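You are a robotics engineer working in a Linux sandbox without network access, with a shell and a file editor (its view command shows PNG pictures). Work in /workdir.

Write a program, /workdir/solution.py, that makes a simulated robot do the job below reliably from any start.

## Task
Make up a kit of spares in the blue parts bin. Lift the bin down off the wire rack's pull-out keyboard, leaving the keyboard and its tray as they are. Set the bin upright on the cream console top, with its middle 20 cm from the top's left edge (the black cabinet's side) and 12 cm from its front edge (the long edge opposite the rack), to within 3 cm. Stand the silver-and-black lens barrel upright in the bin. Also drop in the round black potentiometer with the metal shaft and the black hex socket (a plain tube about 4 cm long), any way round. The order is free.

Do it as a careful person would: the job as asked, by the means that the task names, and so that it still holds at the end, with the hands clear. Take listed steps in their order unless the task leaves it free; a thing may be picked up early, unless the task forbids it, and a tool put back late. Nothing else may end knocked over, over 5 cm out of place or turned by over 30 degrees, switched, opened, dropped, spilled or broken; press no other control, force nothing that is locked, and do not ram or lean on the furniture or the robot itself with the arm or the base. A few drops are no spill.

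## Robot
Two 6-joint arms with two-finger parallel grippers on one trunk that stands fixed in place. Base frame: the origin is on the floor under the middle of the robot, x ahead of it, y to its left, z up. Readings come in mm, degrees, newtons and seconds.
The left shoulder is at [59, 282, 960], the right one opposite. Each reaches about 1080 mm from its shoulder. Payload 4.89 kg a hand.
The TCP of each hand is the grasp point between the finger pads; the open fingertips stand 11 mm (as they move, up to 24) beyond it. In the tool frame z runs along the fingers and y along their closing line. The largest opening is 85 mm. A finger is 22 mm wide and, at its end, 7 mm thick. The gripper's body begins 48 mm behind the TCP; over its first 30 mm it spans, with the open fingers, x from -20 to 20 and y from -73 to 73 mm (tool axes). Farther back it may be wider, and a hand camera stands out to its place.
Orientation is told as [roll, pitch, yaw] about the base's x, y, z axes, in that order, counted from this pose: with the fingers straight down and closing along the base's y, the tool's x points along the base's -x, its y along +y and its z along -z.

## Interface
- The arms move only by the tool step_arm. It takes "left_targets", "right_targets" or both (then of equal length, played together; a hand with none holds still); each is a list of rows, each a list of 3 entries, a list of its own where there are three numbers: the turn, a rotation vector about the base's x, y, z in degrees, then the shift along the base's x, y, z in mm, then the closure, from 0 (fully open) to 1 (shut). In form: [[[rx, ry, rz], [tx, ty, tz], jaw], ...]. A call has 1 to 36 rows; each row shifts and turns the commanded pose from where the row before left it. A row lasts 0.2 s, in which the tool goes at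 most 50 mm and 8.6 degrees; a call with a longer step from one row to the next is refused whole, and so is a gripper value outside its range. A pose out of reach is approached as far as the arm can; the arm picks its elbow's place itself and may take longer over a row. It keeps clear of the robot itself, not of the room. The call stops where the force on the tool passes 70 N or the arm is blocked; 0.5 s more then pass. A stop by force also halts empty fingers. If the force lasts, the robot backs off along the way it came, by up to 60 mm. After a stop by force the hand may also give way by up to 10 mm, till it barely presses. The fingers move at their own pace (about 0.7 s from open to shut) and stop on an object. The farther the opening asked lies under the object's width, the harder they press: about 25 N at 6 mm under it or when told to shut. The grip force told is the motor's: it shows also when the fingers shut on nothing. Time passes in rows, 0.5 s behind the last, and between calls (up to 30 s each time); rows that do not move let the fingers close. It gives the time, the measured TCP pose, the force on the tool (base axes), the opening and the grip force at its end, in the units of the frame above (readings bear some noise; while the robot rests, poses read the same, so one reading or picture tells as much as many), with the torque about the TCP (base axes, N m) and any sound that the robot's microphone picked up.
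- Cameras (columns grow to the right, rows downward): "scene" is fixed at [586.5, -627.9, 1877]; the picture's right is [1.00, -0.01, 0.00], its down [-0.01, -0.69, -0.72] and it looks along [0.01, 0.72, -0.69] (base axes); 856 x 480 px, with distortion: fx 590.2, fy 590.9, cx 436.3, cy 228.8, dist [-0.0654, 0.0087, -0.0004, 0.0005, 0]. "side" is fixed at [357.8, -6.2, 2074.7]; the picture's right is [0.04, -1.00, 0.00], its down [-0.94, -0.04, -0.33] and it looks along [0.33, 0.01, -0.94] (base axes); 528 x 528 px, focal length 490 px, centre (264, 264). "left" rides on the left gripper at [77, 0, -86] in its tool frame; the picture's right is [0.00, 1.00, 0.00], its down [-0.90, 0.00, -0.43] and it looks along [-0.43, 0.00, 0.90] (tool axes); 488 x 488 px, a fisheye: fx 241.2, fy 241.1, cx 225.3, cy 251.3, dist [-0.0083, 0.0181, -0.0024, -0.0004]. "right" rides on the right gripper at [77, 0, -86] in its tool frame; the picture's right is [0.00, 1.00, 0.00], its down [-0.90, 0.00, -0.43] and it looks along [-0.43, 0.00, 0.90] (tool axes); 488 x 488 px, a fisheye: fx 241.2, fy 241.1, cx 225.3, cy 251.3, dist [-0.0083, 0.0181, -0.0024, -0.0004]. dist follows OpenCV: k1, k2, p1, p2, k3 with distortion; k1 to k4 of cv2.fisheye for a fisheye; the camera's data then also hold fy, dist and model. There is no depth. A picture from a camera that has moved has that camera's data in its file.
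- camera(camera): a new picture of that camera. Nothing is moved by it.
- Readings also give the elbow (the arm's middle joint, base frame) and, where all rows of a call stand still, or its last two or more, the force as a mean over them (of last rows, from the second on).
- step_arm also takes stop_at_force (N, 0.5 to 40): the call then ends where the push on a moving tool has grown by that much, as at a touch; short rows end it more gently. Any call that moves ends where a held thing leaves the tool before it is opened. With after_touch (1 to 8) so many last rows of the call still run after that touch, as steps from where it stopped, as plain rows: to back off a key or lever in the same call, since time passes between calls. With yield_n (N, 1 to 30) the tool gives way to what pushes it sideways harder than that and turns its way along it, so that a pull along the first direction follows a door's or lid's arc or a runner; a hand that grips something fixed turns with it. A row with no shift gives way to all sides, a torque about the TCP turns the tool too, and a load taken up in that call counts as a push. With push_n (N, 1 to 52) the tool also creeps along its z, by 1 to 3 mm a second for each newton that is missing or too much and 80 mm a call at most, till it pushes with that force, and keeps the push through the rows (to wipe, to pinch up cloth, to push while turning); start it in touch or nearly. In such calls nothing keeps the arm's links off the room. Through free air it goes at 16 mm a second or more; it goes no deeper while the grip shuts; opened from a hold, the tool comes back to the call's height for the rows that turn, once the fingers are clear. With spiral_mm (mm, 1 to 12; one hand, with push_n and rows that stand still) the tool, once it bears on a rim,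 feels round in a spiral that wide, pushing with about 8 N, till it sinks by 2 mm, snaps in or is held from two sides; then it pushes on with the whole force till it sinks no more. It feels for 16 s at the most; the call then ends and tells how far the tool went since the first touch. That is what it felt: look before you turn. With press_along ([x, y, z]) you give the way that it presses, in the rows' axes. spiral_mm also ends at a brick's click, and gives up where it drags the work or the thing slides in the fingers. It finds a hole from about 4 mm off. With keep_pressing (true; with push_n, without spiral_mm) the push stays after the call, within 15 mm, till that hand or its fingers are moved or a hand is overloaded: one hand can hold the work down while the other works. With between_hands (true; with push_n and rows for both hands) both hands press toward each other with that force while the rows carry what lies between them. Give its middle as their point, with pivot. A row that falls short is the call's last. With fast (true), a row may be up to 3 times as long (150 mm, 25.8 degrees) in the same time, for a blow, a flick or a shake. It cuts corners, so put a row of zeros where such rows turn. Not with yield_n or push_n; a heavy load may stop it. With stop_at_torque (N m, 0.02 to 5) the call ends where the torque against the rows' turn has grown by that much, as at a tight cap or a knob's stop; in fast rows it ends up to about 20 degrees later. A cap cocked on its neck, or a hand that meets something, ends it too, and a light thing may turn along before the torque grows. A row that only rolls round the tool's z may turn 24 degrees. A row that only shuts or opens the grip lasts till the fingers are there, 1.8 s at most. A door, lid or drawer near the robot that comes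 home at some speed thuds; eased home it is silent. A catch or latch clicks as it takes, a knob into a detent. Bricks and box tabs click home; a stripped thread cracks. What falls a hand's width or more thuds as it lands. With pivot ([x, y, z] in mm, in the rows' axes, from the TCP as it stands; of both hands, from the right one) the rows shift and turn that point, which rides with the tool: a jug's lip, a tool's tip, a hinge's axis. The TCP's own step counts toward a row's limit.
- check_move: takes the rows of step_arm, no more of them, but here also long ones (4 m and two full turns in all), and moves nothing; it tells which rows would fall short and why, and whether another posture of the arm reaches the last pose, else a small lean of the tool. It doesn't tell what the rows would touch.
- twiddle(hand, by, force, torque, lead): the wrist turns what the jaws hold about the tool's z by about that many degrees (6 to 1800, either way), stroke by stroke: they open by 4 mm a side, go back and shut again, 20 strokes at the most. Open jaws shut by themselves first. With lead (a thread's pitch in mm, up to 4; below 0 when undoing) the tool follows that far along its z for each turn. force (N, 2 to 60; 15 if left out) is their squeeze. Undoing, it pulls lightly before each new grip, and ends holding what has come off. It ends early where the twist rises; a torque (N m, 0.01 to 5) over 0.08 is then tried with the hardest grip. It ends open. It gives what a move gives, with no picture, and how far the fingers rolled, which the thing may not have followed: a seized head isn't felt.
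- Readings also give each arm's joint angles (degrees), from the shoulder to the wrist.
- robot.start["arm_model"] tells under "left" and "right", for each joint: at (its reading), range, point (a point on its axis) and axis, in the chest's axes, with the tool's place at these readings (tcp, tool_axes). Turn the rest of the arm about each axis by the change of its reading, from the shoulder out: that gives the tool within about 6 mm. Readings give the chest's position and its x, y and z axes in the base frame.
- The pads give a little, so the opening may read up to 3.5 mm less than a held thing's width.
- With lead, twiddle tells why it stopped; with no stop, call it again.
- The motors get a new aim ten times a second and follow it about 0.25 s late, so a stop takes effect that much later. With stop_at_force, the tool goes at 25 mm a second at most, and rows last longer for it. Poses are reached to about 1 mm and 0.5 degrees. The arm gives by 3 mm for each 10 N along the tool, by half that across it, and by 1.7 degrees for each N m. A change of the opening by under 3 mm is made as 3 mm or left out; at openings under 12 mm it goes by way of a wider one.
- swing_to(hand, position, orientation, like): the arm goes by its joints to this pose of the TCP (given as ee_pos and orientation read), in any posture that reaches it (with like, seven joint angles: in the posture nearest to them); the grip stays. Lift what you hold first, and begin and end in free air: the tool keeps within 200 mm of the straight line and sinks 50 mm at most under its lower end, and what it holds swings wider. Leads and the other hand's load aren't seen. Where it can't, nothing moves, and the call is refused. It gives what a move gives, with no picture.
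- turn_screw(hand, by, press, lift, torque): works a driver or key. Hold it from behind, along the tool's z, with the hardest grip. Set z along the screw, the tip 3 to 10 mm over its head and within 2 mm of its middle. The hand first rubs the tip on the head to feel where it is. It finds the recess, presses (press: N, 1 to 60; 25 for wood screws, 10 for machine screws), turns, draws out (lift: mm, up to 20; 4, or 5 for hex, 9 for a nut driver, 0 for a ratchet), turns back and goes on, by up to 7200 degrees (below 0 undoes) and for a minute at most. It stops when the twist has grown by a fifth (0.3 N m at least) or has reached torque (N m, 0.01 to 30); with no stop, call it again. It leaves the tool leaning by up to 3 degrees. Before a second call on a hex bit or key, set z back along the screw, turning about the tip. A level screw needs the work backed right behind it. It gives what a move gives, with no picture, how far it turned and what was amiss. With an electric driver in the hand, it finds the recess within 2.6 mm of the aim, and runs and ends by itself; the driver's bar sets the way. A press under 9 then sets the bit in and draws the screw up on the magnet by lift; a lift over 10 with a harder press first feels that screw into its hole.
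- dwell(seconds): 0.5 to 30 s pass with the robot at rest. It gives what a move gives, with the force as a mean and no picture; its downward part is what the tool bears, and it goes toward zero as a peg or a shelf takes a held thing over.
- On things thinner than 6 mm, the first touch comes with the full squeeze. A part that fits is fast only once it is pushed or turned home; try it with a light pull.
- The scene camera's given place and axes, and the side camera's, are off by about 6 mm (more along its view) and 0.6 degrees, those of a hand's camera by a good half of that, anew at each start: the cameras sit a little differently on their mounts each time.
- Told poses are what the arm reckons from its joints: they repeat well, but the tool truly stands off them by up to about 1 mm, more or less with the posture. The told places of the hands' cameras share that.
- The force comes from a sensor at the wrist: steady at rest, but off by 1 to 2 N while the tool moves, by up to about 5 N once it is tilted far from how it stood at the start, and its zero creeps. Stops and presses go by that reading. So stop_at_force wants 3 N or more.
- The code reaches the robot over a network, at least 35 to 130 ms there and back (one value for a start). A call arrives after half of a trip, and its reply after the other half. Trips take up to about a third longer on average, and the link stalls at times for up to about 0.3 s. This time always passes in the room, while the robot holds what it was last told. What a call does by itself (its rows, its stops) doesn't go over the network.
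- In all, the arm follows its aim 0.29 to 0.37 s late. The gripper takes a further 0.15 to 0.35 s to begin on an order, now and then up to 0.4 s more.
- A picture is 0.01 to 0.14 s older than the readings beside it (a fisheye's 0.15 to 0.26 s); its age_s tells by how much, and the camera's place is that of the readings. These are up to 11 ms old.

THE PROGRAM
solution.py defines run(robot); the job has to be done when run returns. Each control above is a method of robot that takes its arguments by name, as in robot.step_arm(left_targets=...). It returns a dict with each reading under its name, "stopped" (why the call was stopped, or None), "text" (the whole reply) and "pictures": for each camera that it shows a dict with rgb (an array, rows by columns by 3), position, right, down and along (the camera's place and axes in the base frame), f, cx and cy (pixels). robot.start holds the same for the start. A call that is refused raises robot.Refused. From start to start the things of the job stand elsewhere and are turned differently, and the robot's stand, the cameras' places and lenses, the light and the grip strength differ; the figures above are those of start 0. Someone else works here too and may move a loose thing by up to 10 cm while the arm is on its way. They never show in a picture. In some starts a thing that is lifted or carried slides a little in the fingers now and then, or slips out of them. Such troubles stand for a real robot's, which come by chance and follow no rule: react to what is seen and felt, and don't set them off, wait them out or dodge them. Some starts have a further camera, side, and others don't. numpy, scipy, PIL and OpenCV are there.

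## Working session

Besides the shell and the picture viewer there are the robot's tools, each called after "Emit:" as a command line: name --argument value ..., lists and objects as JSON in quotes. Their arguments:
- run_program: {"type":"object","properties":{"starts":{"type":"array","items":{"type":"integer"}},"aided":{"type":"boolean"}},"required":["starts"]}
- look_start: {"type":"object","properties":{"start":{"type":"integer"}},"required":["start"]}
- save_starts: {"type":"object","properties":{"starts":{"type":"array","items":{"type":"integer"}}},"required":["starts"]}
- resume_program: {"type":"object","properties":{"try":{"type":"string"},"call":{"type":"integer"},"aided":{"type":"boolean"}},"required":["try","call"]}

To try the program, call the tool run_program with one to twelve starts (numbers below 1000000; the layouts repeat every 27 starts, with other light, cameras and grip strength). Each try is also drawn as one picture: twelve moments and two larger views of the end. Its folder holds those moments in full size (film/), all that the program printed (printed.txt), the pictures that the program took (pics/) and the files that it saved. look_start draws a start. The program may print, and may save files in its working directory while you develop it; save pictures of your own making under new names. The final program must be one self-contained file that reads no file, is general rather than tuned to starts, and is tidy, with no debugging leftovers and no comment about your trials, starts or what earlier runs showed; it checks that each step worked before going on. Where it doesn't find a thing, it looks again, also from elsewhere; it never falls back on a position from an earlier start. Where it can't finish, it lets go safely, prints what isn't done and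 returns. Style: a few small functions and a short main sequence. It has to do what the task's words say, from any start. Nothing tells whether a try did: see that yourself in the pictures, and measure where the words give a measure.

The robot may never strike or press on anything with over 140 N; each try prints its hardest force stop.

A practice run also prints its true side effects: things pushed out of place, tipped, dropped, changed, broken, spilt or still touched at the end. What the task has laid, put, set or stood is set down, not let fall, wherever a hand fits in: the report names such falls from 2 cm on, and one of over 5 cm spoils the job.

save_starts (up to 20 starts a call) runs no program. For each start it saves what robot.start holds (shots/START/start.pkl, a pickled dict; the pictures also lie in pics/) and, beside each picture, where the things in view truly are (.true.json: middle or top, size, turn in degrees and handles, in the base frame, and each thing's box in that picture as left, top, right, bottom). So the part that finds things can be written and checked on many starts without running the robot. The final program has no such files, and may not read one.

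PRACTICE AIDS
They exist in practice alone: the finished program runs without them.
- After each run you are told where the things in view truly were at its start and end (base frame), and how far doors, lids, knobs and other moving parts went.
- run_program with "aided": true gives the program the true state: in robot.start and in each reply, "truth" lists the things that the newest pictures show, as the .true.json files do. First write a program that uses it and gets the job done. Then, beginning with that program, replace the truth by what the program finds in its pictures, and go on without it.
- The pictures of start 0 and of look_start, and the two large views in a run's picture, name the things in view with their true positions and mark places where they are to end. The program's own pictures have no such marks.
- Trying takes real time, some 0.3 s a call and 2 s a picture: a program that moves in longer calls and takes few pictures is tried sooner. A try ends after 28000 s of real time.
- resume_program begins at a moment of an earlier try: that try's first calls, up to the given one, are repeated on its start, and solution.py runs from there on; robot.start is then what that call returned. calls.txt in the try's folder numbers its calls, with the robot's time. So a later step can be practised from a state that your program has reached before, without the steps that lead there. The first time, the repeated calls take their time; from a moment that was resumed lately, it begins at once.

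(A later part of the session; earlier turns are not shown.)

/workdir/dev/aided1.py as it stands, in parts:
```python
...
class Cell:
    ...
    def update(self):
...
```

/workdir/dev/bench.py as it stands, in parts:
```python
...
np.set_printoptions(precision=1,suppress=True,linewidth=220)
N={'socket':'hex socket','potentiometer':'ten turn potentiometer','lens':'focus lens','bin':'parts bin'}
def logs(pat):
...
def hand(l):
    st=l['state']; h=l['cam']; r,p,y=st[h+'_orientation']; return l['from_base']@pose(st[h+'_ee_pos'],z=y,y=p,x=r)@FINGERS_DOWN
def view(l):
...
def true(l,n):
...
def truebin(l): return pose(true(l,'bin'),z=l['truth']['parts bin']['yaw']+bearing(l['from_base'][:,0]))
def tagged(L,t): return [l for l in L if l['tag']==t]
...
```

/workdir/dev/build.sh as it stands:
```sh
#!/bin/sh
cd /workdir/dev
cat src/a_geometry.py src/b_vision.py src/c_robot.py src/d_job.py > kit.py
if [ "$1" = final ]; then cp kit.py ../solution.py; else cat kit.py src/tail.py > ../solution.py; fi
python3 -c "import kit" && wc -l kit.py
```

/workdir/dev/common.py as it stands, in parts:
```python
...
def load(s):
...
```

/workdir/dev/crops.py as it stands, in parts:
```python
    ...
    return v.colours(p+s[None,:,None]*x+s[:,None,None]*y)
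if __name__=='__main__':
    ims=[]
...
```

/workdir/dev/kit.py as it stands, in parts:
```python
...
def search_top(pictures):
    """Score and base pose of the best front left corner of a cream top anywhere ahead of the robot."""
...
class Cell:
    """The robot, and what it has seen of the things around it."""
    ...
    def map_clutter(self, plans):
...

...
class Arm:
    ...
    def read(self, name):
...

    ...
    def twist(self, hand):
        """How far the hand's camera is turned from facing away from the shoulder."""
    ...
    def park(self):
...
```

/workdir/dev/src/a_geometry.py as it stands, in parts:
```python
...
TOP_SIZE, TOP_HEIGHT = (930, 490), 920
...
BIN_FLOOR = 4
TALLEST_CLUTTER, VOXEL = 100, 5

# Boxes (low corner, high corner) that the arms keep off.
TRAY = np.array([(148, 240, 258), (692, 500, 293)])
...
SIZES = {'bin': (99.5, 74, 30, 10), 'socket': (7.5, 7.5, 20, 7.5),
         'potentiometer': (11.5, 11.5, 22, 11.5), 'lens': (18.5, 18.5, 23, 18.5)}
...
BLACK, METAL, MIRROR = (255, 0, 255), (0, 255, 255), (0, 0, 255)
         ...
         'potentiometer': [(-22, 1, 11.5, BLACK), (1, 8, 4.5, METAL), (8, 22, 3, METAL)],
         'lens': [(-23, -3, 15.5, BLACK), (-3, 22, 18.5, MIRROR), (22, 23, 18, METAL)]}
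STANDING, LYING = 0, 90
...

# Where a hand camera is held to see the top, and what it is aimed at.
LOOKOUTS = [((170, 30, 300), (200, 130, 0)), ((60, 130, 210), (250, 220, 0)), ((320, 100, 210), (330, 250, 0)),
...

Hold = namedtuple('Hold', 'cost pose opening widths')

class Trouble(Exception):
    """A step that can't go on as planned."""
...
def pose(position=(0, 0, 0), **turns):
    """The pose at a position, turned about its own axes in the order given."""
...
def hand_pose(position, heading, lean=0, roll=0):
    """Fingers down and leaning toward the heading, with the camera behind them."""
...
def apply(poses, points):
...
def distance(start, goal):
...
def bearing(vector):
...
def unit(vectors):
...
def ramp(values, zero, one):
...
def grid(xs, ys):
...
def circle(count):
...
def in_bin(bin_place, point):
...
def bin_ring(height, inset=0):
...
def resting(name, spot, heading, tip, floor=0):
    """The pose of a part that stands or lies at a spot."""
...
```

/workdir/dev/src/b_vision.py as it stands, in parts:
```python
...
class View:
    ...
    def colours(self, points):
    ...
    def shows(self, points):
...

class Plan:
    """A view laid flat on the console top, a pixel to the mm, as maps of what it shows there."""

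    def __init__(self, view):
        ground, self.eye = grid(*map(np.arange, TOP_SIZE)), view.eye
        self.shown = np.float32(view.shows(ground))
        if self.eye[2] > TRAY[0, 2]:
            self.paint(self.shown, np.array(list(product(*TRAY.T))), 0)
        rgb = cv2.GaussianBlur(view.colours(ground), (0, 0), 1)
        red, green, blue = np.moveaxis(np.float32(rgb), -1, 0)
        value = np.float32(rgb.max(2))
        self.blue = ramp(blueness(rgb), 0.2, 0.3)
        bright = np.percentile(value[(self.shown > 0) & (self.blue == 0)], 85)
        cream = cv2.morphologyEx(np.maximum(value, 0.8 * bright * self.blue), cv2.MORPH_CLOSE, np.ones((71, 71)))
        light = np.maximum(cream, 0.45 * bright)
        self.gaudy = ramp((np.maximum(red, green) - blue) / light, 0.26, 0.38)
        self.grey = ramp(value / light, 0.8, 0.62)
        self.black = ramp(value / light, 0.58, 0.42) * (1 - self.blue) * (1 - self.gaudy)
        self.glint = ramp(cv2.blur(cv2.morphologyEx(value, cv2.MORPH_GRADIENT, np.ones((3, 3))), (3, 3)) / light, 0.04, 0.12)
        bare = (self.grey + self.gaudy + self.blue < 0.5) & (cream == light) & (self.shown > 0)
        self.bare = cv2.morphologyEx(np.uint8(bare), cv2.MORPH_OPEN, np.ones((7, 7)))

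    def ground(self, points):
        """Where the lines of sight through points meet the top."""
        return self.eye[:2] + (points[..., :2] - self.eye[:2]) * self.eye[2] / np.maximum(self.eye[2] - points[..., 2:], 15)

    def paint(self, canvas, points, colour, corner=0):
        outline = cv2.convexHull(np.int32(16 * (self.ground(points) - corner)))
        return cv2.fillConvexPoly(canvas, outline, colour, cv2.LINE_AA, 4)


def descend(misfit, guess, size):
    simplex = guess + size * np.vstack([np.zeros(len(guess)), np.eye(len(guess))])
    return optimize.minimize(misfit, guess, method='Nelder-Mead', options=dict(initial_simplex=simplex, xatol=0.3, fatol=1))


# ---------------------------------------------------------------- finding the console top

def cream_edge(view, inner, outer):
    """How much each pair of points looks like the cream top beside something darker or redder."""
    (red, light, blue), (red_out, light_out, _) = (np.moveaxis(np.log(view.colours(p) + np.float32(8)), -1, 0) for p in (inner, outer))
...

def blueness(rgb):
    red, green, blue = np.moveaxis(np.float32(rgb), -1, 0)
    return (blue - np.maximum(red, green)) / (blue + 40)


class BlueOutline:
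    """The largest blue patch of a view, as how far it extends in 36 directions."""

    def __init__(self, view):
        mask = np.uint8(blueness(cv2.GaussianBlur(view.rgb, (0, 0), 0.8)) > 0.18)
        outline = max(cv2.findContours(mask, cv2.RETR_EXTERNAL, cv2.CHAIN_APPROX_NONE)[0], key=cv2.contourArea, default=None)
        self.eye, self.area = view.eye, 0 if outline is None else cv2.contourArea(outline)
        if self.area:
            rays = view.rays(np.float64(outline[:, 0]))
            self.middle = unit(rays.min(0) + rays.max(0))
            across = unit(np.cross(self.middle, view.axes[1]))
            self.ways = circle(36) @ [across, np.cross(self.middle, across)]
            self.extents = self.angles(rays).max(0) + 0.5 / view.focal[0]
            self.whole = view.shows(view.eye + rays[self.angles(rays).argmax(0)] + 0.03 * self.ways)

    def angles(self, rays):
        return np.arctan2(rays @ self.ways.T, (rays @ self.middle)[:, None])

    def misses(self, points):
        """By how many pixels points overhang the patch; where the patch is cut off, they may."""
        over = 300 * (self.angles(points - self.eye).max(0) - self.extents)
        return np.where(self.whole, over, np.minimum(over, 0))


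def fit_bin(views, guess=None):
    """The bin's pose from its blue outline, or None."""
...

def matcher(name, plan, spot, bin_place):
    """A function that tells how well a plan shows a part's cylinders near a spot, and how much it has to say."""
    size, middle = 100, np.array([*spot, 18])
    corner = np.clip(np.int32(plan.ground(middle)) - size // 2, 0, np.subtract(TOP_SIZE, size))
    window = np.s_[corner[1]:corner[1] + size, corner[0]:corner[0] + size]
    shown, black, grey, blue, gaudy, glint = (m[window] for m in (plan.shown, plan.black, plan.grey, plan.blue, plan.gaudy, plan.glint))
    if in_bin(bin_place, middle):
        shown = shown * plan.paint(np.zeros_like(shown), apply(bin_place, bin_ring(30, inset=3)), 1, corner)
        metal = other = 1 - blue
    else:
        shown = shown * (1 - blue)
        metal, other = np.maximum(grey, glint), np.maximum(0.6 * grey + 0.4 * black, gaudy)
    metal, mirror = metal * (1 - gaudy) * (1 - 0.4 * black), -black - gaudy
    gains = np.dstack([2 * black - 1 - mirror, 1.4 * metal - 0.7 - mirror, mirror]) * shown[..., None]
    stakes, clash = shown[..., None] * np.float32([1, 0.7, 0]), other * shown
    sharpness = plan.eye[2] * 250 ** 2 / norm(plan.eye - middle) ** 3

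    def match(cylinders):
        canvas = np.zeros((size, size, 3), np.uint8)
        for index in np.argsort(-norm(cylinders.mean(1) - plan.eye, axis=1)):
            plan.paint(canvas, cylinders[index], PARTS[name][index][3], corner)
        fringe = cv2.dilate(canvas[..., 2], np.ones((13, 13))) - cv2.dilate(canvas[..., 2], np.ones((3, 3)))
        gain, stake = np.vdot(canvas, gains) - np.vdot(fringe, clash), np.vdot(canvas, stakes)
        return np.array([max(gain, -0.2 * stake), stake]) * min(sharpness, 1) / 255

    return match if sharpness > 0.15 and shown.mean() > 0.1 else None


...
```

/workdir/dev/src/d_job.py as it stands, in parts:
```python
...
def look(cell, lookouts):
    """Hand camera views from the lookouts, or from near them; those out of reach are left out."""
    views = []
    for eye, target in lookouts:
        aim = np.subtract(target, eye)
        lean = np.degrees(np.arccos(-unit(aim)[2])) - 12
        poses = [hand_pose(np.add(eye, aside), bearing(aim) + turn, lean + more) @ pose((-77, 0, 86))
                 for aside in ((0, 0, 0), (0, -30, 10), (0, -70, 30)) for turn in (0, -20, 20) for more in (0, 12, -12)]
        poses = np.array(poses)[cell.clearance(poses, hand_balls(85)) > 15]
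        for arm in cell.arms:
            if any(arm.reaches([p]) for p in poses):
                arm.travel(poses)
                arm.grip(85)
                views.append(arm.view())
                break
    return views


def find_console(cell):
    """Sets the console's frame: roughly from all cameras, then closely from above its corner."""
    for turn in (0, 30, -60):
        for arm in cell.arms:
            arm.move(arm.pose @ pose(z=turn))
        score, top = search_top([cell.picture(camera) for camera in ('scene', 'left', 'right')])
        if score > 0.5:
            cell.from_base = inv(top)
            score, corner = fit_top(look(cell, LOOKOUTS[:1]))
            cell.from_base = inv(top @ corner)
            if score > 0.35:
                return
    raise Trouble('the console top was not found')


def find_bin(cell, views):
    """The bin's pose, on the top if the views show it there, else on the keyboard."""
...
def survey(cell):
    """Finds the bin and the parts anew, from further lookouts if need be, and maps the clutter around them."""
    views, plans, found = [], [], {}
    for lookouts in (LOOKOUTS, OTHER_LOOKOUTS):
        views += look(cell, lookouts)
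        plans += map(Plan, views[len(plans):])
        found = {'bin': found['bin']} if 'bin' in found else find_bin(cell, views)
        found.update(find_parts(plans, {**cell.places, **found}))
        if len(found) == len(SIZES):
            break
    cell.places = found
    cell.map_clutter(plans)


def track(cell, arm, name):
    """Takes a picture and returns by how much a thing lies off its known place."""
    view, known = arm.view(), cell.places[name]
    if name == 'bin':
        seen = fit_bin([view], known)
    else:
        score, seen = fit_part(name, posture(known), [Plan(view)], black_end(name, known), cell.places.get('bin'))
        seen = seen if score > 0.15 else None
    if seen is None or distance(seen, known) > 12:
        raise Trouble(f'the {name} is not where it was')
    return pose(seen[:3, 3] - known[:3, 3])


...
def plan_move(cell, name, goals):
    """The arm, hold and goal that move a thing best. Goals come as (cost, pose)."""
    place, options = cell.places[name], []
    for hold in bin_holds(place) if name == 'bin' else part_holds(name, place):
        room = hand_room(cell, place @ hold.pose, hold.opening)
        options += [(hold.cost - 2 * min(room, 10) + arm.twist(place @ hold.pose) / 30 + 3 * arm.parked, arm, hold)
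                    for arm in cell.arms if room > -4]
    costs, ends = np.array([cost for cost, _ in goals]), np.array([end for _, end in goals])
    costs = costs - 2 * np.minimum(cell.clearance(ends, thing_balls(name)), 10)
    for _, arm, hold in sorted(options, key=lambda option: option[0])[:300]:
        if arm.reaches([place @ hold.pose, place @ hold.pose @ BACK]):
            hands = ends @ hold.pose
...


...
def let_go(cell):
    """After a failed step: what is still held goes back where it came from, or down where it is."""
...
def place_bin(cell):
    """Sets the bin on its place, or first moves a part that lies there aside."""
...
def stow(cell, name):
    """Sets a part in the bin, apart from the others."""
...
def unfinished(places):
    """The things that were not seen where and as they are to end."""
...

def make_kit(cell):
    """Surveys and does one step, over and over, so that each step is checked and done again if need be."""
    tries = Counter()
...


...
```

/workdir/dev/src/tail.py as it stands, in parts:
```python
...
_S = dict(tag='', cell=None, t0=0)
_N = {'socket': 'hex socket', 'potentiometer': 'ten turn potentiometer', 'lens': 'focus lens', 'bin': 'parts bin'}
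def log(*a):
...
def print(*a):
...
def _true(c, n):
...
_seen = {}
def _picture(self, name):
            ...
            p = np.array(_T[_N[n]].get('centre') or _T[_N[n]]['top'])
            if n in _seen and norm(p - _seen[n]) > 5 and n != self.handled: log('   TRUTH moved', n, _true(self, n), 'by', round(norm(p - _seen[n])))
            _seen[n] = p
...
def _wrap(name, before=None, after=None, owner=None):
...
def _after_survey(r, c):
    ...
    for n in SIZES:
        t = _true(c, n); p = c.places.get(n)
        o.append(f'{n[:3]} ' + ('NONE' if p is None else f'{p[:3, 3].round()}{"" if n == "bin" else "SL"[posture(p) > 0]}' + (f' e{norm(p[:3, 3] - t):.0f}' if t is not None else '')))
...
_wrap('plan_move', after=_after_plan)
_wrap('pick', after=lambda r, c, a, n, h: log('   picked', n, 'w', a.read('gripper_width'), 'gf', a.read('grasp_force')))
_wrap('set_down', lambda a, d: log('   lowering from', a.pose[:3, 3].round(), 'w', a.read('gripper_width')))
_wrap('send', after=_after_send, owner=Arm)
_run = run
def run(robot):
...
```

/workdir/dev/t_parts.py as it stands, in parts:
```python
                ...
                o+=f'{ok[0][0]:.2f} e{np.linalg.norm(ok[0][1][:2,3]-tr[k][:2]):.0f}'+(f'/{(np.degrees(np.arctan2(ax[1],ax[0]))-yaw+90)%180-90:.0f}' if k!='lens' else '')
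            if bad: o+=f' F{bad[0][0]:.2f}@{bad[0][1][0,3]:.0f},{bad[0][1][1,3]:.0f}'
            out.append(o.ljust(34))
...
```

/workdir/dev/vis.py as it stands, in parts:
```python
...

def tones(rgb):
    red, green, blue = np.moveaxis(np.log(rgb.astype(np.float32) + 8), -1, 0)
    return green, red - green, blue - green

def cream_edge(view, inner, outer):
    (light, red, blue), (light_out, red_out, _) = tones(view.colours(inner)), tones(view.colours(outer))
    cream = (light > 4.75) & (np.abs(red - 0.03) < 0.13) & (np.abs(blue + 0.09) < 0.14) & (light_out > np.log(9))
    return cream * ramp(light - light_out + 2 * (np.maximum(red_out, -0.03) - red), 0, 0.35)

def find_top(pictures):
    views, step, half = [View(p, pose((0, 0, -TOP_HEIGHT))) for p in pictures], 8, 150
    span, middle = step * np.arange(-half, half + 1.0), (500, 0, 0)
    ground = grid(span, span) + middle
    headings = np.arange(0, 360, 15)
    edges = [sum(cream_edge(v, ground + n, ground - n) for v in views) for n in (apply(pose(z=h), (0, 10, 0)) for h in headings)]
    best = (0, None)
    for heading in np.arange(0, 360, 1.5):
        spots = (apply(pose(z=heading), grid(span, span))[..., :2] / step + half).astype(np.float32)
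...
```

View /workdir/v/m0.jpg

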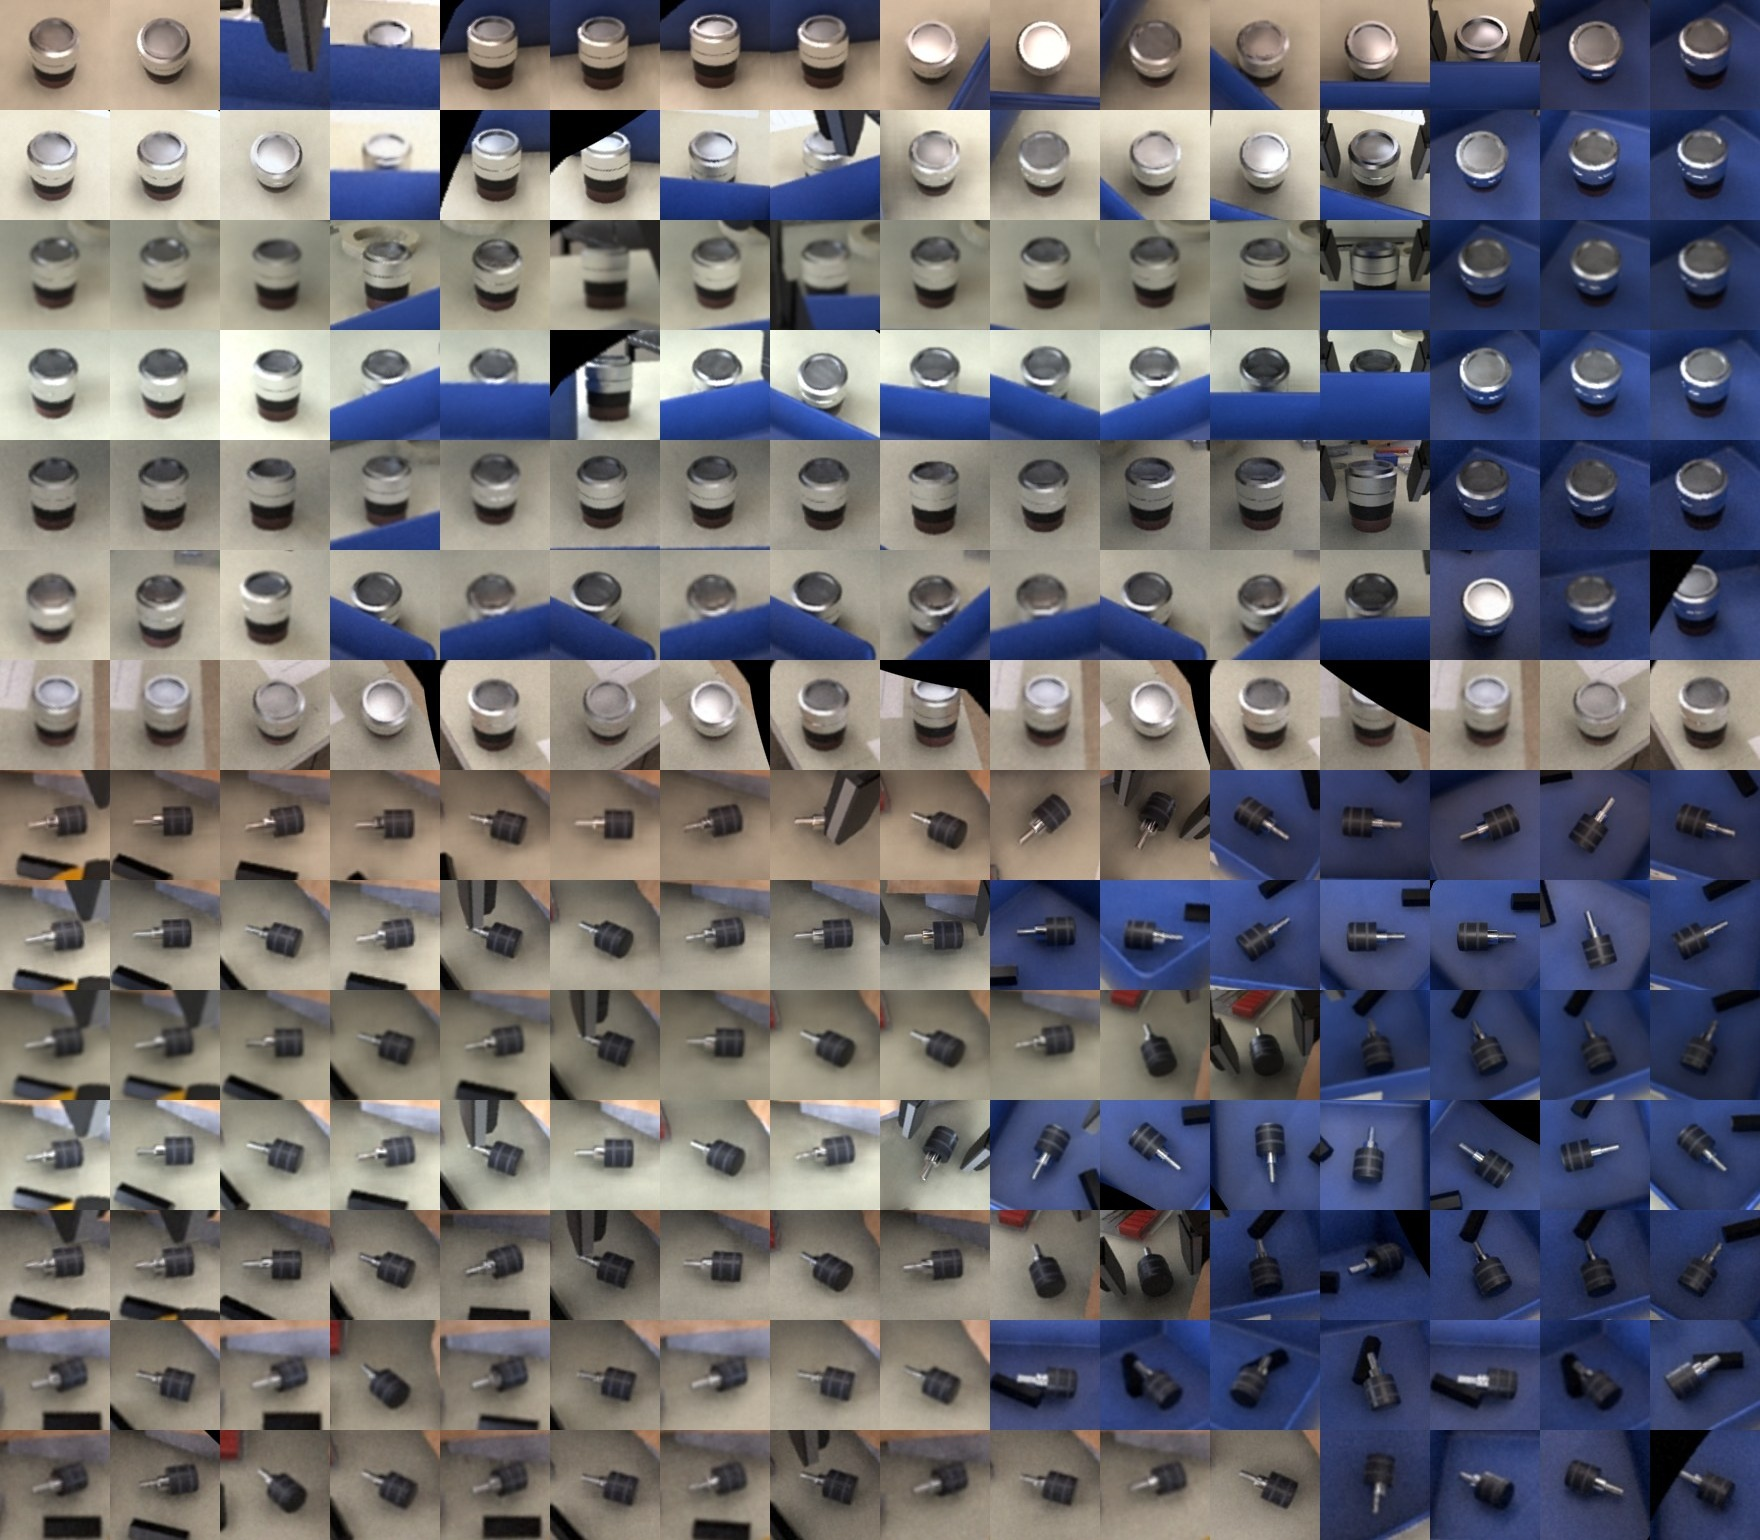

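```bash
cd /workdir/dev; python3 - <<'E'
p='src/b_vision.py'; s=open(p).read()
a=s.index('class Plan:'); b=s.index('def descend(')
s=s[:a]+'''def tones(rgb):
    """Brightness, and by how much blue or the warm colours prevail."""
    red, green, blue = np.moveaxis(np.float32(rgb), -1, 0)
    warm = np.maximum(red, green)
    return np.maximum(warm, blue), blue - warm


def blueness(rgb):
    value, cool = tones(rgb)
    return cool / (value + 40)


def morph(image, operation, size):
    return cv2.morphologyEx(np.float32(image), operation, np.ones((size, size)))


'''+s[b:]
a=s.index('def blueness(rgb):\n    red'); b=s.index('class BlueOutline')
s=s[:a]+s[b:]
a=s.index('def matcher(')
s=s[:a]+'''class Plan:
    """A view laid flat on the top, a pixel to the mm: where it shows the bare top, and spots that may be parts."""

    def __init__(self, view):
        ground, self.eye = grid(*map(np.arange, TOP_SIZE)), view.eye
        rgb, shown = cv2.GaussianBlur(view.colours(ground), (0, 0), 1), view.shows(ground)
        (value, cool), blue = tones(rgb), blueness(rgb) > 0.22
        bright = np.percentile(value[shown & ~blue], 85)
        cream = morph(np.maximum(value, 0.8 * bright * blue), cv2.MORPH_CLOSE, 71)
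        plain = shown & ~blue & (cool > -0.32 * cream) & (cream > 0.45 * bright)
        self.bare = morph(plain & (value > 0.71 * cream), cv2.MORPH_OPEN, 7)
        _, _, stats, middles = cv2.connectedComponentsWithStats(np.uint8(morph(plain & (value < 0.52 * cream), cv2.MORPH_OPEN, 5)))
        self.spots = [middle + (self.eye[:2] - middle) * 10 / self.eye[2] for area, middle in zip(stats[:, 4], middles)
                      if 80 < area < 2000 and middle[1] < 410 and norm(middle - self.eye[:2]) < 330]

    def passes(self, points):
        """Whether the lines of sight through points end on the bare top."""
        ends = self.eye[:2] + (points[..., :2] - self.eye[:2]) * self.eye[2] / (self.eye[2] - points[..., 2:])
        return cv2.remap(self.bare, np.float32(ends), None, cv2.INTER_NEAREST) > 0


class Closeup:
    """What a view shows around a spot, a pixel to the mm, as gains for drawing each finish there."""

    def __init__(self, view, spot, bin_place):
        middle, span = np.array([*spot, 15]), np.arange(-48, 48)
        self.eye, self.range, ahead = view.eye, norm(middle - view.eye), unit(middle - view.eye)
        across = unit(np.cross(ahead, view.axes[1]))
        self.axes = np.array([across, np.cross(ahead, across), ahead])
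        points = middle + grid(span, span) @ self.axes
        rgb, shown = cv2.GaussianBlur(view.colours(points), (0, 0), 0.7), np.float32(view.shows(points))
        value, cool = tones(rgb)
        if in_bin(bin_place, middle):
            shown *= self.paint(np.zeros_like(shown), apply(bin_place, bin_ring(30, inset=3)), 1)
        else:
            shown *= ramp(blueness(rgb), 0.28, 0.2)
        self.weight = min(1, (250 / self.range) ** 2) * (shown.mean() > 0.15 and self.range < 450)
        if not self.weight:
            return
        light = np.percentile(value[shown > 0], 70)
        if in_bin(bin_place, middle):
            odd = stray = ramp(cool / max(np.median(cool[shown > 0]), 10), 0.75, 0.45)
            black, gaudy = odd * ramp(value / light, 0.95, 0.7), 0 * odd
        else:
            gaudy = ramp(-cool / light, 0.28, 0.4)
            black = ramp(value / light, 0.66, 0.48) * (1 - gaudy)
            grey = ramp(value / light, 0.85, 0.65)
            glint = ramp(cv2.blur(morph(value, cv2.MORPH_GRADIENT, 3), (3, 3)) / light, 0.06, 0.14)
            odd, stray = np.max([grey, glint, ramp(value / light, 1.05, 1.2)], axis=0), np.maximum(0.6 * grey + 0.4 * black, gaudy)
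        metal, mirror = odd * (1 - gaudy) * (1 - 0.3 * black), -black - gaudy
        self.gains = np.dstack([2 * black - 1 - mirror, 1.4 * metal - 0.7 - mirror, mirror]) * shown[..., None]
        self.stakes, self.stray = shown[..., None] * np.float32([1, 0.7, 0]), stray * shown

    def paint(self, canvas, points, colour):
        local = (points - self.eye) @ self.axes.T
        outline = cv2.convexHull(np.int32(16 * (48 + local[:, :2] * self.range / np.maximum(local[:, 2:], 20))))
        return cv2.fillConvexPoly(canvas, outline, colour, cv2.LINE_AA, 4)

    def match(self, cylinders, finishes):
        """What drawing these cylinders gains, less for what sticks out around them, and the most it could gain."""
        canvas = np.zeros(self.gains.shape, np.uint8)
        for index in np.argsort(-norm(cylinders.mean(1) - self.eye, axis=1)):
            self.paint(canvas, cylinders[index], finishes[index])
        fringe = morph(canvas[..., 2], cv2.MORPH_DILATE, 13) - morph(canvas[..., 2], cv2.MORPH_DILATE, 3)
        gain, stake = np.vdot(canvas, self.gains) - np.vdot(fringe, self.stray), np.vdot(canvas, self.stakes)
        return np.array([max(gain, -0.2 * stake), stake]) * self.weight / 255


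def fit_part(name, tip, views, spot, bin_place):
    """Score (up to 1) and pose of a standing or lying part whose black end is near a spot."""
    closeups = [closeup for closeup in (Closeup(view, spot, bin_place) for view in views) if closeup.weight]
    cylinders = np.array([[(*point, end) for end in ends for point in radius * circle(12)] for *ends, radius, _ in PARTS[name]])
    finishes, floor = [finish for *_, finish in PARTS[name]], BIN_FLOOR * in_bin(bin_place, (*spot, 15))

    def place(values):
        return resting(name, values[:2], 4 * values[2], tip, floor)

    def misfit(values):
        placed = apply(place(values), cylinders)
        gain, stake = sum((closeup.match(placed, finishes) for closeup in closeups), np.array([0, 150]))
        return -gain / stake

    starts = [np.r_[spot - black_end(name, pose(z=h, y=tip)), h / 4] for h in range(0, 360, 20 if tip == LYING else 360)]
    fit = descend(misfit, min(starts, key=misfit), 4)
    return -fit.fun, place(fit.x)


def black_end(name, place):
    return apply(place, (0, 0, sum(PARTS[name][0][:2]) / 2))[:2]


def find_parts(views, spots, bin_place):
    """The parts' poses: each spot is tried as each part, in its usual posture first, and the best matches win."""
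    spots, found = [spot for i, spot in enumerate(spots) if all(norm(spot - other) > 7 for other in spots[:i])], {}
    for unusual in (False, True):
        fits = [(*fit_part(name, STANDING if (name == 'lens') != unusual else LYING, views, spot, bin_place), name)
                for name in PARTS if name not in found for spot in spots]
        for score, place, name in sorted(fits, key=lambda fit: -fit[0]):
            if score > 0.3 and name not in found and all(distance(place, other) > 20 for other in found.values()):
                found[name] = place
    return found


def clutter_heights(plans):
    """For each cell of the top, the lowest height at which some line of sight passes it and meets the bare top."""
    cells = grid(*(np.arange(0, size, VOXEL) for size in TOP_SIZE))
    heights = np.full(cells.shape[:2], TALLEST_CLUTTER)
    for plan, z in product(plans, range(0, TALLEST_CLUTTER, VOXEL)):
        heights[plan.passes(cells + (0, 0, z)) & (heights > z)] = z
    return cells, heights

'''
open(p,'w').write(s)
p='src/a_geometry.py'; s=open(p).read()
s=s.replace("[(-23, -3, 15.5, BLACK), (-3, 22, 18.5, MIRROR), (22, 23, 18, METAL)]","[(-23, -3, 15.5, BLACK), (-3, 21, 18.5, MIRROR), (21, 23, 17.5, METAL)]")
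open(p,'w').write(s)
E
./build.sh
cat > b_parts.py <<'E'
from bench import *
def groups(pat,tags=None):
    for n,L in logs(pat):
        T=[]
        for l in L:
            t=l['tag']
            if t not in T and (t.startswith('survey') and t!='survey' or t in('socket','lens','final')) and (not tags or t in tags): T.append(t)
        for t in T: yield n,t,[l for l in tagged(L,t) if l['cam']!='scene'][:int(__import__('os').environ.get('NV',99))]
def one(a):
    n,tag,g=a; t0=time.time(); V=[view(l) for l in g]; l=g[-1]; B=truebin(l)
    B=g[-1].get('binfit',B) if B[2,3]>100 or fit_bin(V) is None else fit_bin(V)
    sp=[s for v in V for s in Plan(v).spots]; sp=[s for i,s in enumerate(sp) if all(norm(s-o)>7 for o in sp[:i])]
    out=[]; tr={k:true(l,k) for k in PARTS}
    for k,tip in(('socket',90),('potentiometer',90),('lens',0),('lens',90),('socket',0),('potentiometer',0))[:6 if len(sys.argv)>3 else 3]:
        R=sorted([fit_part(k,tip,V,s,B) for s in sp],key=lambda r:-r[0]); t=tr[k]
        d=lambda r,t:norm(r[1][:2,3]-t[:2])
        usual=(k=='lens')==(tip==0)
        ok=[r for r in R if d(r,t)<11 and usual]; bad=[r for r in R if d(r,t)>20 or not usual]
        o=f'{k[:3]}{"B" if in_bin(B,t) else " "} '
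        if ok:
            yaw=l['truth'][N[k]]['yaw']+bearing(l['from_base'][:,0])
            o+=f'{ok[0][0]:.2f} e{d(ok[0],t):.0f}'+(f'/{(bearing(ok[0][1][:,2])-yaw+90)%180-90:.0f}' if k!='lens' else '')
        elif usual: o+='MISS'
        if bad:
            who=[q[:3] for q in tr if d(bad[0],tr[q])<25]
            o+=f' F{bad[0][0]:.2f}@'+(who[0] if who else f'{bad[0][1][0,3]:.0f},{bad[0][1][1,3]:.0f}')
        out.append(o.ljust(32 if usual else 20))
    return ' '.join([n[4:].replace('start',''),tag.replace('survey','s').ljust(6),*out,f'{len(V)}v {len(sp)}sp {time.time()-t0:.0f}s'])
if __name__=='__main__':
    from multiprocessing import Pool
    cv2.setNumThreads(1)
    with Pool(2) as P:
        for r in P.imap(one,groups(sys.argv[1],sys.argv[2].split(',') if len(sys.argv)>2 and sys.argv[2]!='all' else None)): print(r,flush=True)
E
export OMP_NUM_THREADS=1 OPENBLAS_NUM_THREADS=1; timeout 550 python3 b_parts.py '00[567]_*'
```

```text
844 kit.py
0 socket soc  0.01 e2/1 F0.36@293,82      pot  0.49 e2/1 F0.45@295,100     len  -0.06 e3 F0.00@589,195      9v 36sp 10s
0 lens   socB 0.66 e1/1 F0.25@pot         potB 0.60 e1/1 F0.20@soc         len  MISS F0.05@311,102          3v 12sp 2s
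0 final  socB 0.71 e1/1 F0.00@71,184      potB 0.58 e2/0 F0.11@soc         lenB 0.77 e1 F0.00@181,182       2v 7sp 1s
10 socket soc  0.53 e2/-1 F0.30@296,170    pot  0.43 e3/-2 F0.23@len        len  MISS F0.34@760,155          3v 19sp 2s
10 lens   socB 0.66 e3/-2 F0.21@pot        potB 0.57 e3/3 F0.20@soc         len  0.14 e1 F0.06@263,119       3v 11sp 2s
10 final  socB 0.65 e1/-2 F0.10@pot        potB 0.51 e2/1 F0.13@soc         lenB 0.59 e1 F0.00@195,182       2v 4sp 1s
3 socket soc  0.55 e2/1 F0.28@len         pot  0.45 e1/0 F0.32@len         len  0.45 e3 F0.02@285,141       3v 20sp 2s
3 lens   socB 0.72 e3/-1 F0.08@len        potB MISS F0.16@soc              len  0.62 e4 F0.00@309,232       3v 8sp 1s
3 final  socB 0.61 e1/-3 F0.20@pot        potB MISS F0.43@pot              lenB 0.64 e0 F0.00@257,207       2v 7sp 1s
4 socket soc  0.49 e3/-1 F0.01@494,142    pot  0.39 e2/2 F0.13@soc         len  MISS F0.00@502,276          3v 20sp 2s
4 lens   socB 0.72 e4/-2 F0.17@479,162    potB 0.43 e4/0 F0.33@488,178     len  MISS F0.00@160,157          3v 9sp 1s
4 final  socB 0.65 e1/2 F0.34@478,156     potB 0.48 e3/3 F0.37@481,156     lenB 0.65 e1 F0.00@176,191       2v 5sp 1s
5 socket soc  0.63 e2/-1 F0.31@len        pot  0.47 e2/1 F0.14@soc         len  0.37 e2 F0.05@282,158       3v 23sp 3s
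5 lens   socB 0.57 e1/-1 F0.13@len        potB MISS F0.14@soc              len  0.47 e0 F0.24@-17,434       3v 6sp 1s
5 final  socB 0.65 e2/-1 F0.33@487,158    potB MISS F0.40@pot              lenB 0.60 e2 F0.00@208,173       2v 7sp 1s
31 s1     soc  0.55 e6/1 F0.00@217,258     pot  0.44 e6/-1 F0.07@soc        len  0.36 e6 F0.00@163,389       6v 30sp 5s
31 s2     soc  0.55 e6/1 F0.17@len         pot  0.44 e7/-0 F0.07@soc        len  0.34 e6 F0.06@267,170       6v 35sp 6s
31 s3     soc  0.40 e6/3 F0.12@296,171     pot  0.45 e6/0 F0.06@237,209     len  0.34 e6 F0.02@294,160       6v 37sp 6s
31 s4     socB 0.53 e6/-1 F0.01@295,171    pot  0.40 e7/2 F0.09@soc         len  0.40 e6 F0.14@soc           12v 51sp 16s
31 s5     socB 0.21 e8/-1 F0.17@pot        potB 0.23 e6/-0 F0.12@pot        len  0.40 e6 F0.10@soc           12v 52sp 16s
31 s6     socB 0.22 e7/-0 F0.18@pot        potB 0.23 e6/-0 F0.22@138,64     lenB 0.61 e7 F0.18@296,106       12v 48sp 15s
40 s1     soc  0.58 e2/0 F0.00@360,482     pot  0.54 e2/1 F0.05@soc         len  0.41 e3 F0.00@509,272       12v 40sp 12s
40 s2     soc  0.58 e2/0 F0.16@150,60      pot  0.52 e2/2 F0.06@284,76      len  0.42 e2 F0.21@240,38        12v 43sp 13s
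40 s3     socB 0.72 e2/0 F0.22@301,101     pot  0.46 e2/1 F0.17@soc         len  0.42 e2 F0.09@382,314       12v 39sp 12s
40 s4     socB 0.71 e2/1 F0.31@120,79      potB 0.62 e2/0 F0.15@113,69      len  0.41 e2 F0.01@304,143       12v 44sp 13s
```

```bash
cd /workdir/dev; awk '$0 ~ /step_arm|camera/' ../runs/007_start31/calls.txt | sed -n '46,56p' | cut -c1-260; cat > b_bin.py <<'E'
from bench import *
for n,L in logs(sys.argv[1]):
    o=[]
    for t in dict.fromkeys(l['tag'] for l in L):
        g=[l for l in tagged(L,t) if l['cam']!='scene']
        for G in ([[l] for l in g] if t in('keys','track_bin','binpre') else [g] if t.startswith('survey') and t not in('survey','survey1') else []):
            B=truebin(G[-1]); f=fit_bin([view(l) for l in G],B if t=='track_bin' else None)
            o.append(f'{t[:1]}{"K" if B[2,3]>100 else ""}:'+('None' if f is None else '%.0f,%.0f,%.0f/%.0f,%.0f,%.0f'%(*(f-B)[:3,3],(bearing(f[:,0])-bearing(B[:,0])+90)%180-90,np.degrees(-f[1,2]),np.degrees(f[0,2]))))
    print(n[4:],*o)
E
python3 b_bin.py '00[567]_*'
```

```text
46 71.2 s camera
47 73.7 s step_arm
48 73.8 s camera
49 75.7 s step_arm
50 77.1 s step_arm
51 77.2 s camera
52 78.9 s step_arm
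53 79.0 s camera
54 85.3 s step_arm
55 86.7 s step_arm
56 88.5 s step_arm
start0 bK:-4,-4,1/1,4,0 b:-2,1,2/0,7,-4
start10 bK:-2,-3,-1/1,4,1 b:-0,2,-2/0,5,-3
start3 bK:-1,-4,-0/0,5,0 b:2,0,-2/-1,-0,1
start4 bK:1,-2,-1/-0,5,1 b:1,1,-2/0,1,-0
start5 bK:1,-1,3/-0,6,0 b:6,5,1/-1,0,1
start31 kK:-6,-8,0/0,5,-0 tK:-4,-10,7/0,2,-0 t:-3,-6,1/1,1,0 t:-3,-7,1/0,0,0 t:2,-8,2/1,-2,-3 s:-3,-6,0/1,3,2 s:-3,-6,-0/1,3,1 s:-5,-5,0/-0,0,-1 s:-5,-5,0/0,-0,-1 s:-5,-5,-0/-0,0,-1
start40 kK:0,-3,4/0,6,-1 tK:-4,-8,5/0,6,-0 t:2,-1,2/-0,0,-0 t:4,-2,0/-0,-1,3 s:1,-0,1/-0,-1,-0 s:0,-1,1/-0,-0,-0 s:0,-1,1/-0,-0,-0
```

```bash
cd /workdir/dev; python3 - <<'E'
p='src/a_geometry.py'; s=open(p).read()
a=s.index('# Where a hand camera is held'); b=s.index('Hold = named')
s=s[:a]+'''# Where a hand camera is held to see the top or the keyboard: its place, and the hand's heading and lean.
LOOKOUTS = [((170, 30, 300), 75, 8), ((50, 130, 220), 20, 20), ((290, 20, 220), 85, 15), ((400, 110, 210), 110, 15),
            ((480, 0, 220), 90, 15), ((560, 90, 210), 90, 18), ((670, 60, 220), 100, 18)]
OTHER_LOOKOUTS = [((x, y, 200), 80, lean) for x, (y, lean) in product((150, 330, 620), ((-70, 25), (120, 30)))]
KEYBOARD_LOOKOUTS = [((350, 190, 490), 70, 42), ((270, 230, 490), 45, 44), ((480, 190, 490), 105, 42)]

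'''+s[b:]
open(p,'w').write(s)
p='src/d_job.py'; s=open(p).read()
s=s.replace('''    for eye, target in lookouts:
        aim = np.subtract(target, eye)
        lean = np.degrees(np.arccos(-unit(aim)[2])) - 12
        poses = [hand_pose(np.add(eye, aside), bearing(aim) + turn, lean + more)''','''    for eye, heading, lean in lookouts:
        poses = [hand_pose(np.add(eye, aside), heading + turn, lean + more)''')
a=s.index('    views, plans, found = [], [], {}'); b=s.index('def track(')
s=s[:a]+'''    views, plans, seen = [], [], {}
    for lookouts in (LOOKOUTS, OTHER_LOOKOUTS):
        views += look(cell, lookouts)
        plans += map(Plan, views[len(plans):])
        seen = {'bin': seen['bin']} if 'bin' in seen else find_bin(cell, views)
        spots = [black_end(name, cell.places[name]) for name in PARTS if name in cell.places]
        seen.update(find_parts(views, spots + [spot for plan in plans for spot in plan.spots], seen.get('bin')))
        if len(seen) == len(SIZES):
            break
    cell.places.update(seen)
    cell.map_clutter(plans)
    return seen


'''+s[b:]
s=s.replace("[Plan(view)], black_end","[view], black_end").replace("arm.twist(place @ hold.pose) / 30","arm.twist(place @ hold.pose) / 20")
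a=s.index('def make_kit(')
s=s[:a]+'''def next_job(seen, tries):
    """The thing to handle next, or None: the bin first, and a part that keeps failing after the others."""
    todo = unfinished(seen)
    doable = [name for name in (['bin'] if 'bin' in todo else todo) if name in seen and tries[name] < 6]
    return min(doable, key=lambda name: tries[name] // 3, default=None)


def run(robot):
    """Surveys and handles one thing in turn, so that each step is checked and, if need be, done again."""
    cell, seen, tries = Cell(robot), {}, Counter()
    for _ in range(ROUNDS if find_console(cell) else 0):
        try:
            seen = survey(cell)
            name = next_job(seen, tries)
            if name is None:
                break
            tries[name] += 1
            seen.pop(name)
            place_bin(cell) if name == 'bin' else stow(cell, name)
        except Trouble as trouble:
            print(f'Looking again: {trouble}.')
            let_go(cell)
    for arm in cell.arms:
        with suppress(Trouble):
            arm.park()
    todo = unfinished(seen)
    print(f'Not seen in place: the {", the ".join(todo)}.' if todo else 'The kit is made up.')
'''
s=s.replace('''            if score > 0.35:
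                return
    raise Trouble('the console top was not found')
''','''            if score > 0.35:
                return True
    return False
''').replace("if score > 0.5:","if score > 0.8:")
open(p,'w').write(s)
p='src/a_geometry.py'; s=open(p).read()
s=s.replace("TALLEST_CLUTTER, VOXEL = 100, 5\n","TALLEST_CLUTTER, VOXEL = 100, 5\nROUNDS = 20\n")
open(p,'w').write(s)
p='src/tail.py'; s=open(p).read()
s=s.replace("t = _true(c, n); p = c.places.get(n)","t = _true(c, n); p = r.get(n)")
s=s.replace("_run = run","""_wrap('grip', after=lambda r, a, o: log('   shut w', r, 'at', a.pose[:3, 3].round(), 'F', a.read('contact_force')) if o == 0 else None, owner=Arm)
_wrap('fit_part', after=lambda r, n, tip, v, *a: log('   score', round(r[0], 2)) if len(v) == 1 else None)
_run = run""").replace("_wrap('pick', after=lambda r, c, a, n, h: log('   picked', n, 'w', a.read('gripper_width'), 'gf', a.read('grasp_force')))\n","")
s=s.replace("if n in _seen and norm(p - _seen[n]) > 5 and n != self.handled:","if n == self.handled and _S['tag'] != 'track_' + n or _S.get('last') == n and n in [k for k in _N if _N[k] in [t['name'] for t in r.get('truth', [])]]: _S['last'] = None; _seen[n] = p\n            if n in _seen and norm(p - _seen[n]) > 5:")
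s=s.replace("_wrap('set_down', lambda a, d: log('   lowering from', a.pose[:3, 3].round(), 'w', a.read('gripper_width')))","_wrap('set_down', lambda a, d: (_S.update(last=a.cell.handled), log('   lowering from', a.pose[:3, 3].round(), 'w', a.read('gripper_width'))))")
open(p,'w').write(s)
E
./build.sh; timeout 500 python3 mock.py B 0 1 2 4 5 8 10 14 | grep -v -e calls -e '^$'; python3 - <<'E'
from kit import *; from common import load
print([round(float(search_top([load(s)[0]['pictures'][c] for c in ('scene','left','right')])[0]),1) for s in range(27)])
E
```

```text
843 kit.py
 0 r0 r0 r0 r0 r0 r0 r0 r0 r32 r76   bin l c6 op36 h0 tilt30 r8 [200. 120.] 1s
 1 r0 r0 r0 r0 r0 r0 r0 r0 r32 r32   bin l c5 op36 h0 tilt25 r7 [200. 120.] 0s
 2 r0 r0 r0 r0 r0 r0 r0 r0 r0 r0   bin r c10 op36 h90 tilt34 r12 [200. 120.] 0s
 4 r0 r0 r0 r0 r0 r0 r0 r0 r0 r0   bin r c5 op36 h90 tilt10 r12 [200. 120.] 0s
 5 r0 r0 r0 r0 r0 r0 r0 r0 r32 r0   bin l c7 op36 h90 tilt20 r11 [200. 120.] 0s
 8 r0 r0 r0 r0 r0 r0 r0 r76 l0   bin l c4 op36 h0 tilt20 r7 [200. 120.] 0s
 10 r0 r0 r0 r0 r0 r0 r0 r76 l0   bin l c7 op36 h0 tilt35 r8 [200. 120.] 0s
 14 r0 r0 r0 r0 r0 r0 r0 r76 l0   bin l c5 op36 h0 tilt25 r7 [200. 120.] 0s
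[3.9, 3.9, 3.6, 3.8, 2.3, 4.2, 3.3, 3.5, 4.4, 2.9, 4.5, 3.8, 2.3, 3.4, 3.6, 3.0, 3.1, 3.4, 3.5, 3.7, 3.5, 3.6, 3.5, 3.9, 3.2, 3.9, 3.8]
```

```bash
cd /workdir/dev; sed -i 's/if score > 0.8:/if score > 1.5:/' src/d_job.py; ./build.sh
```

```text
843 kit.py
```

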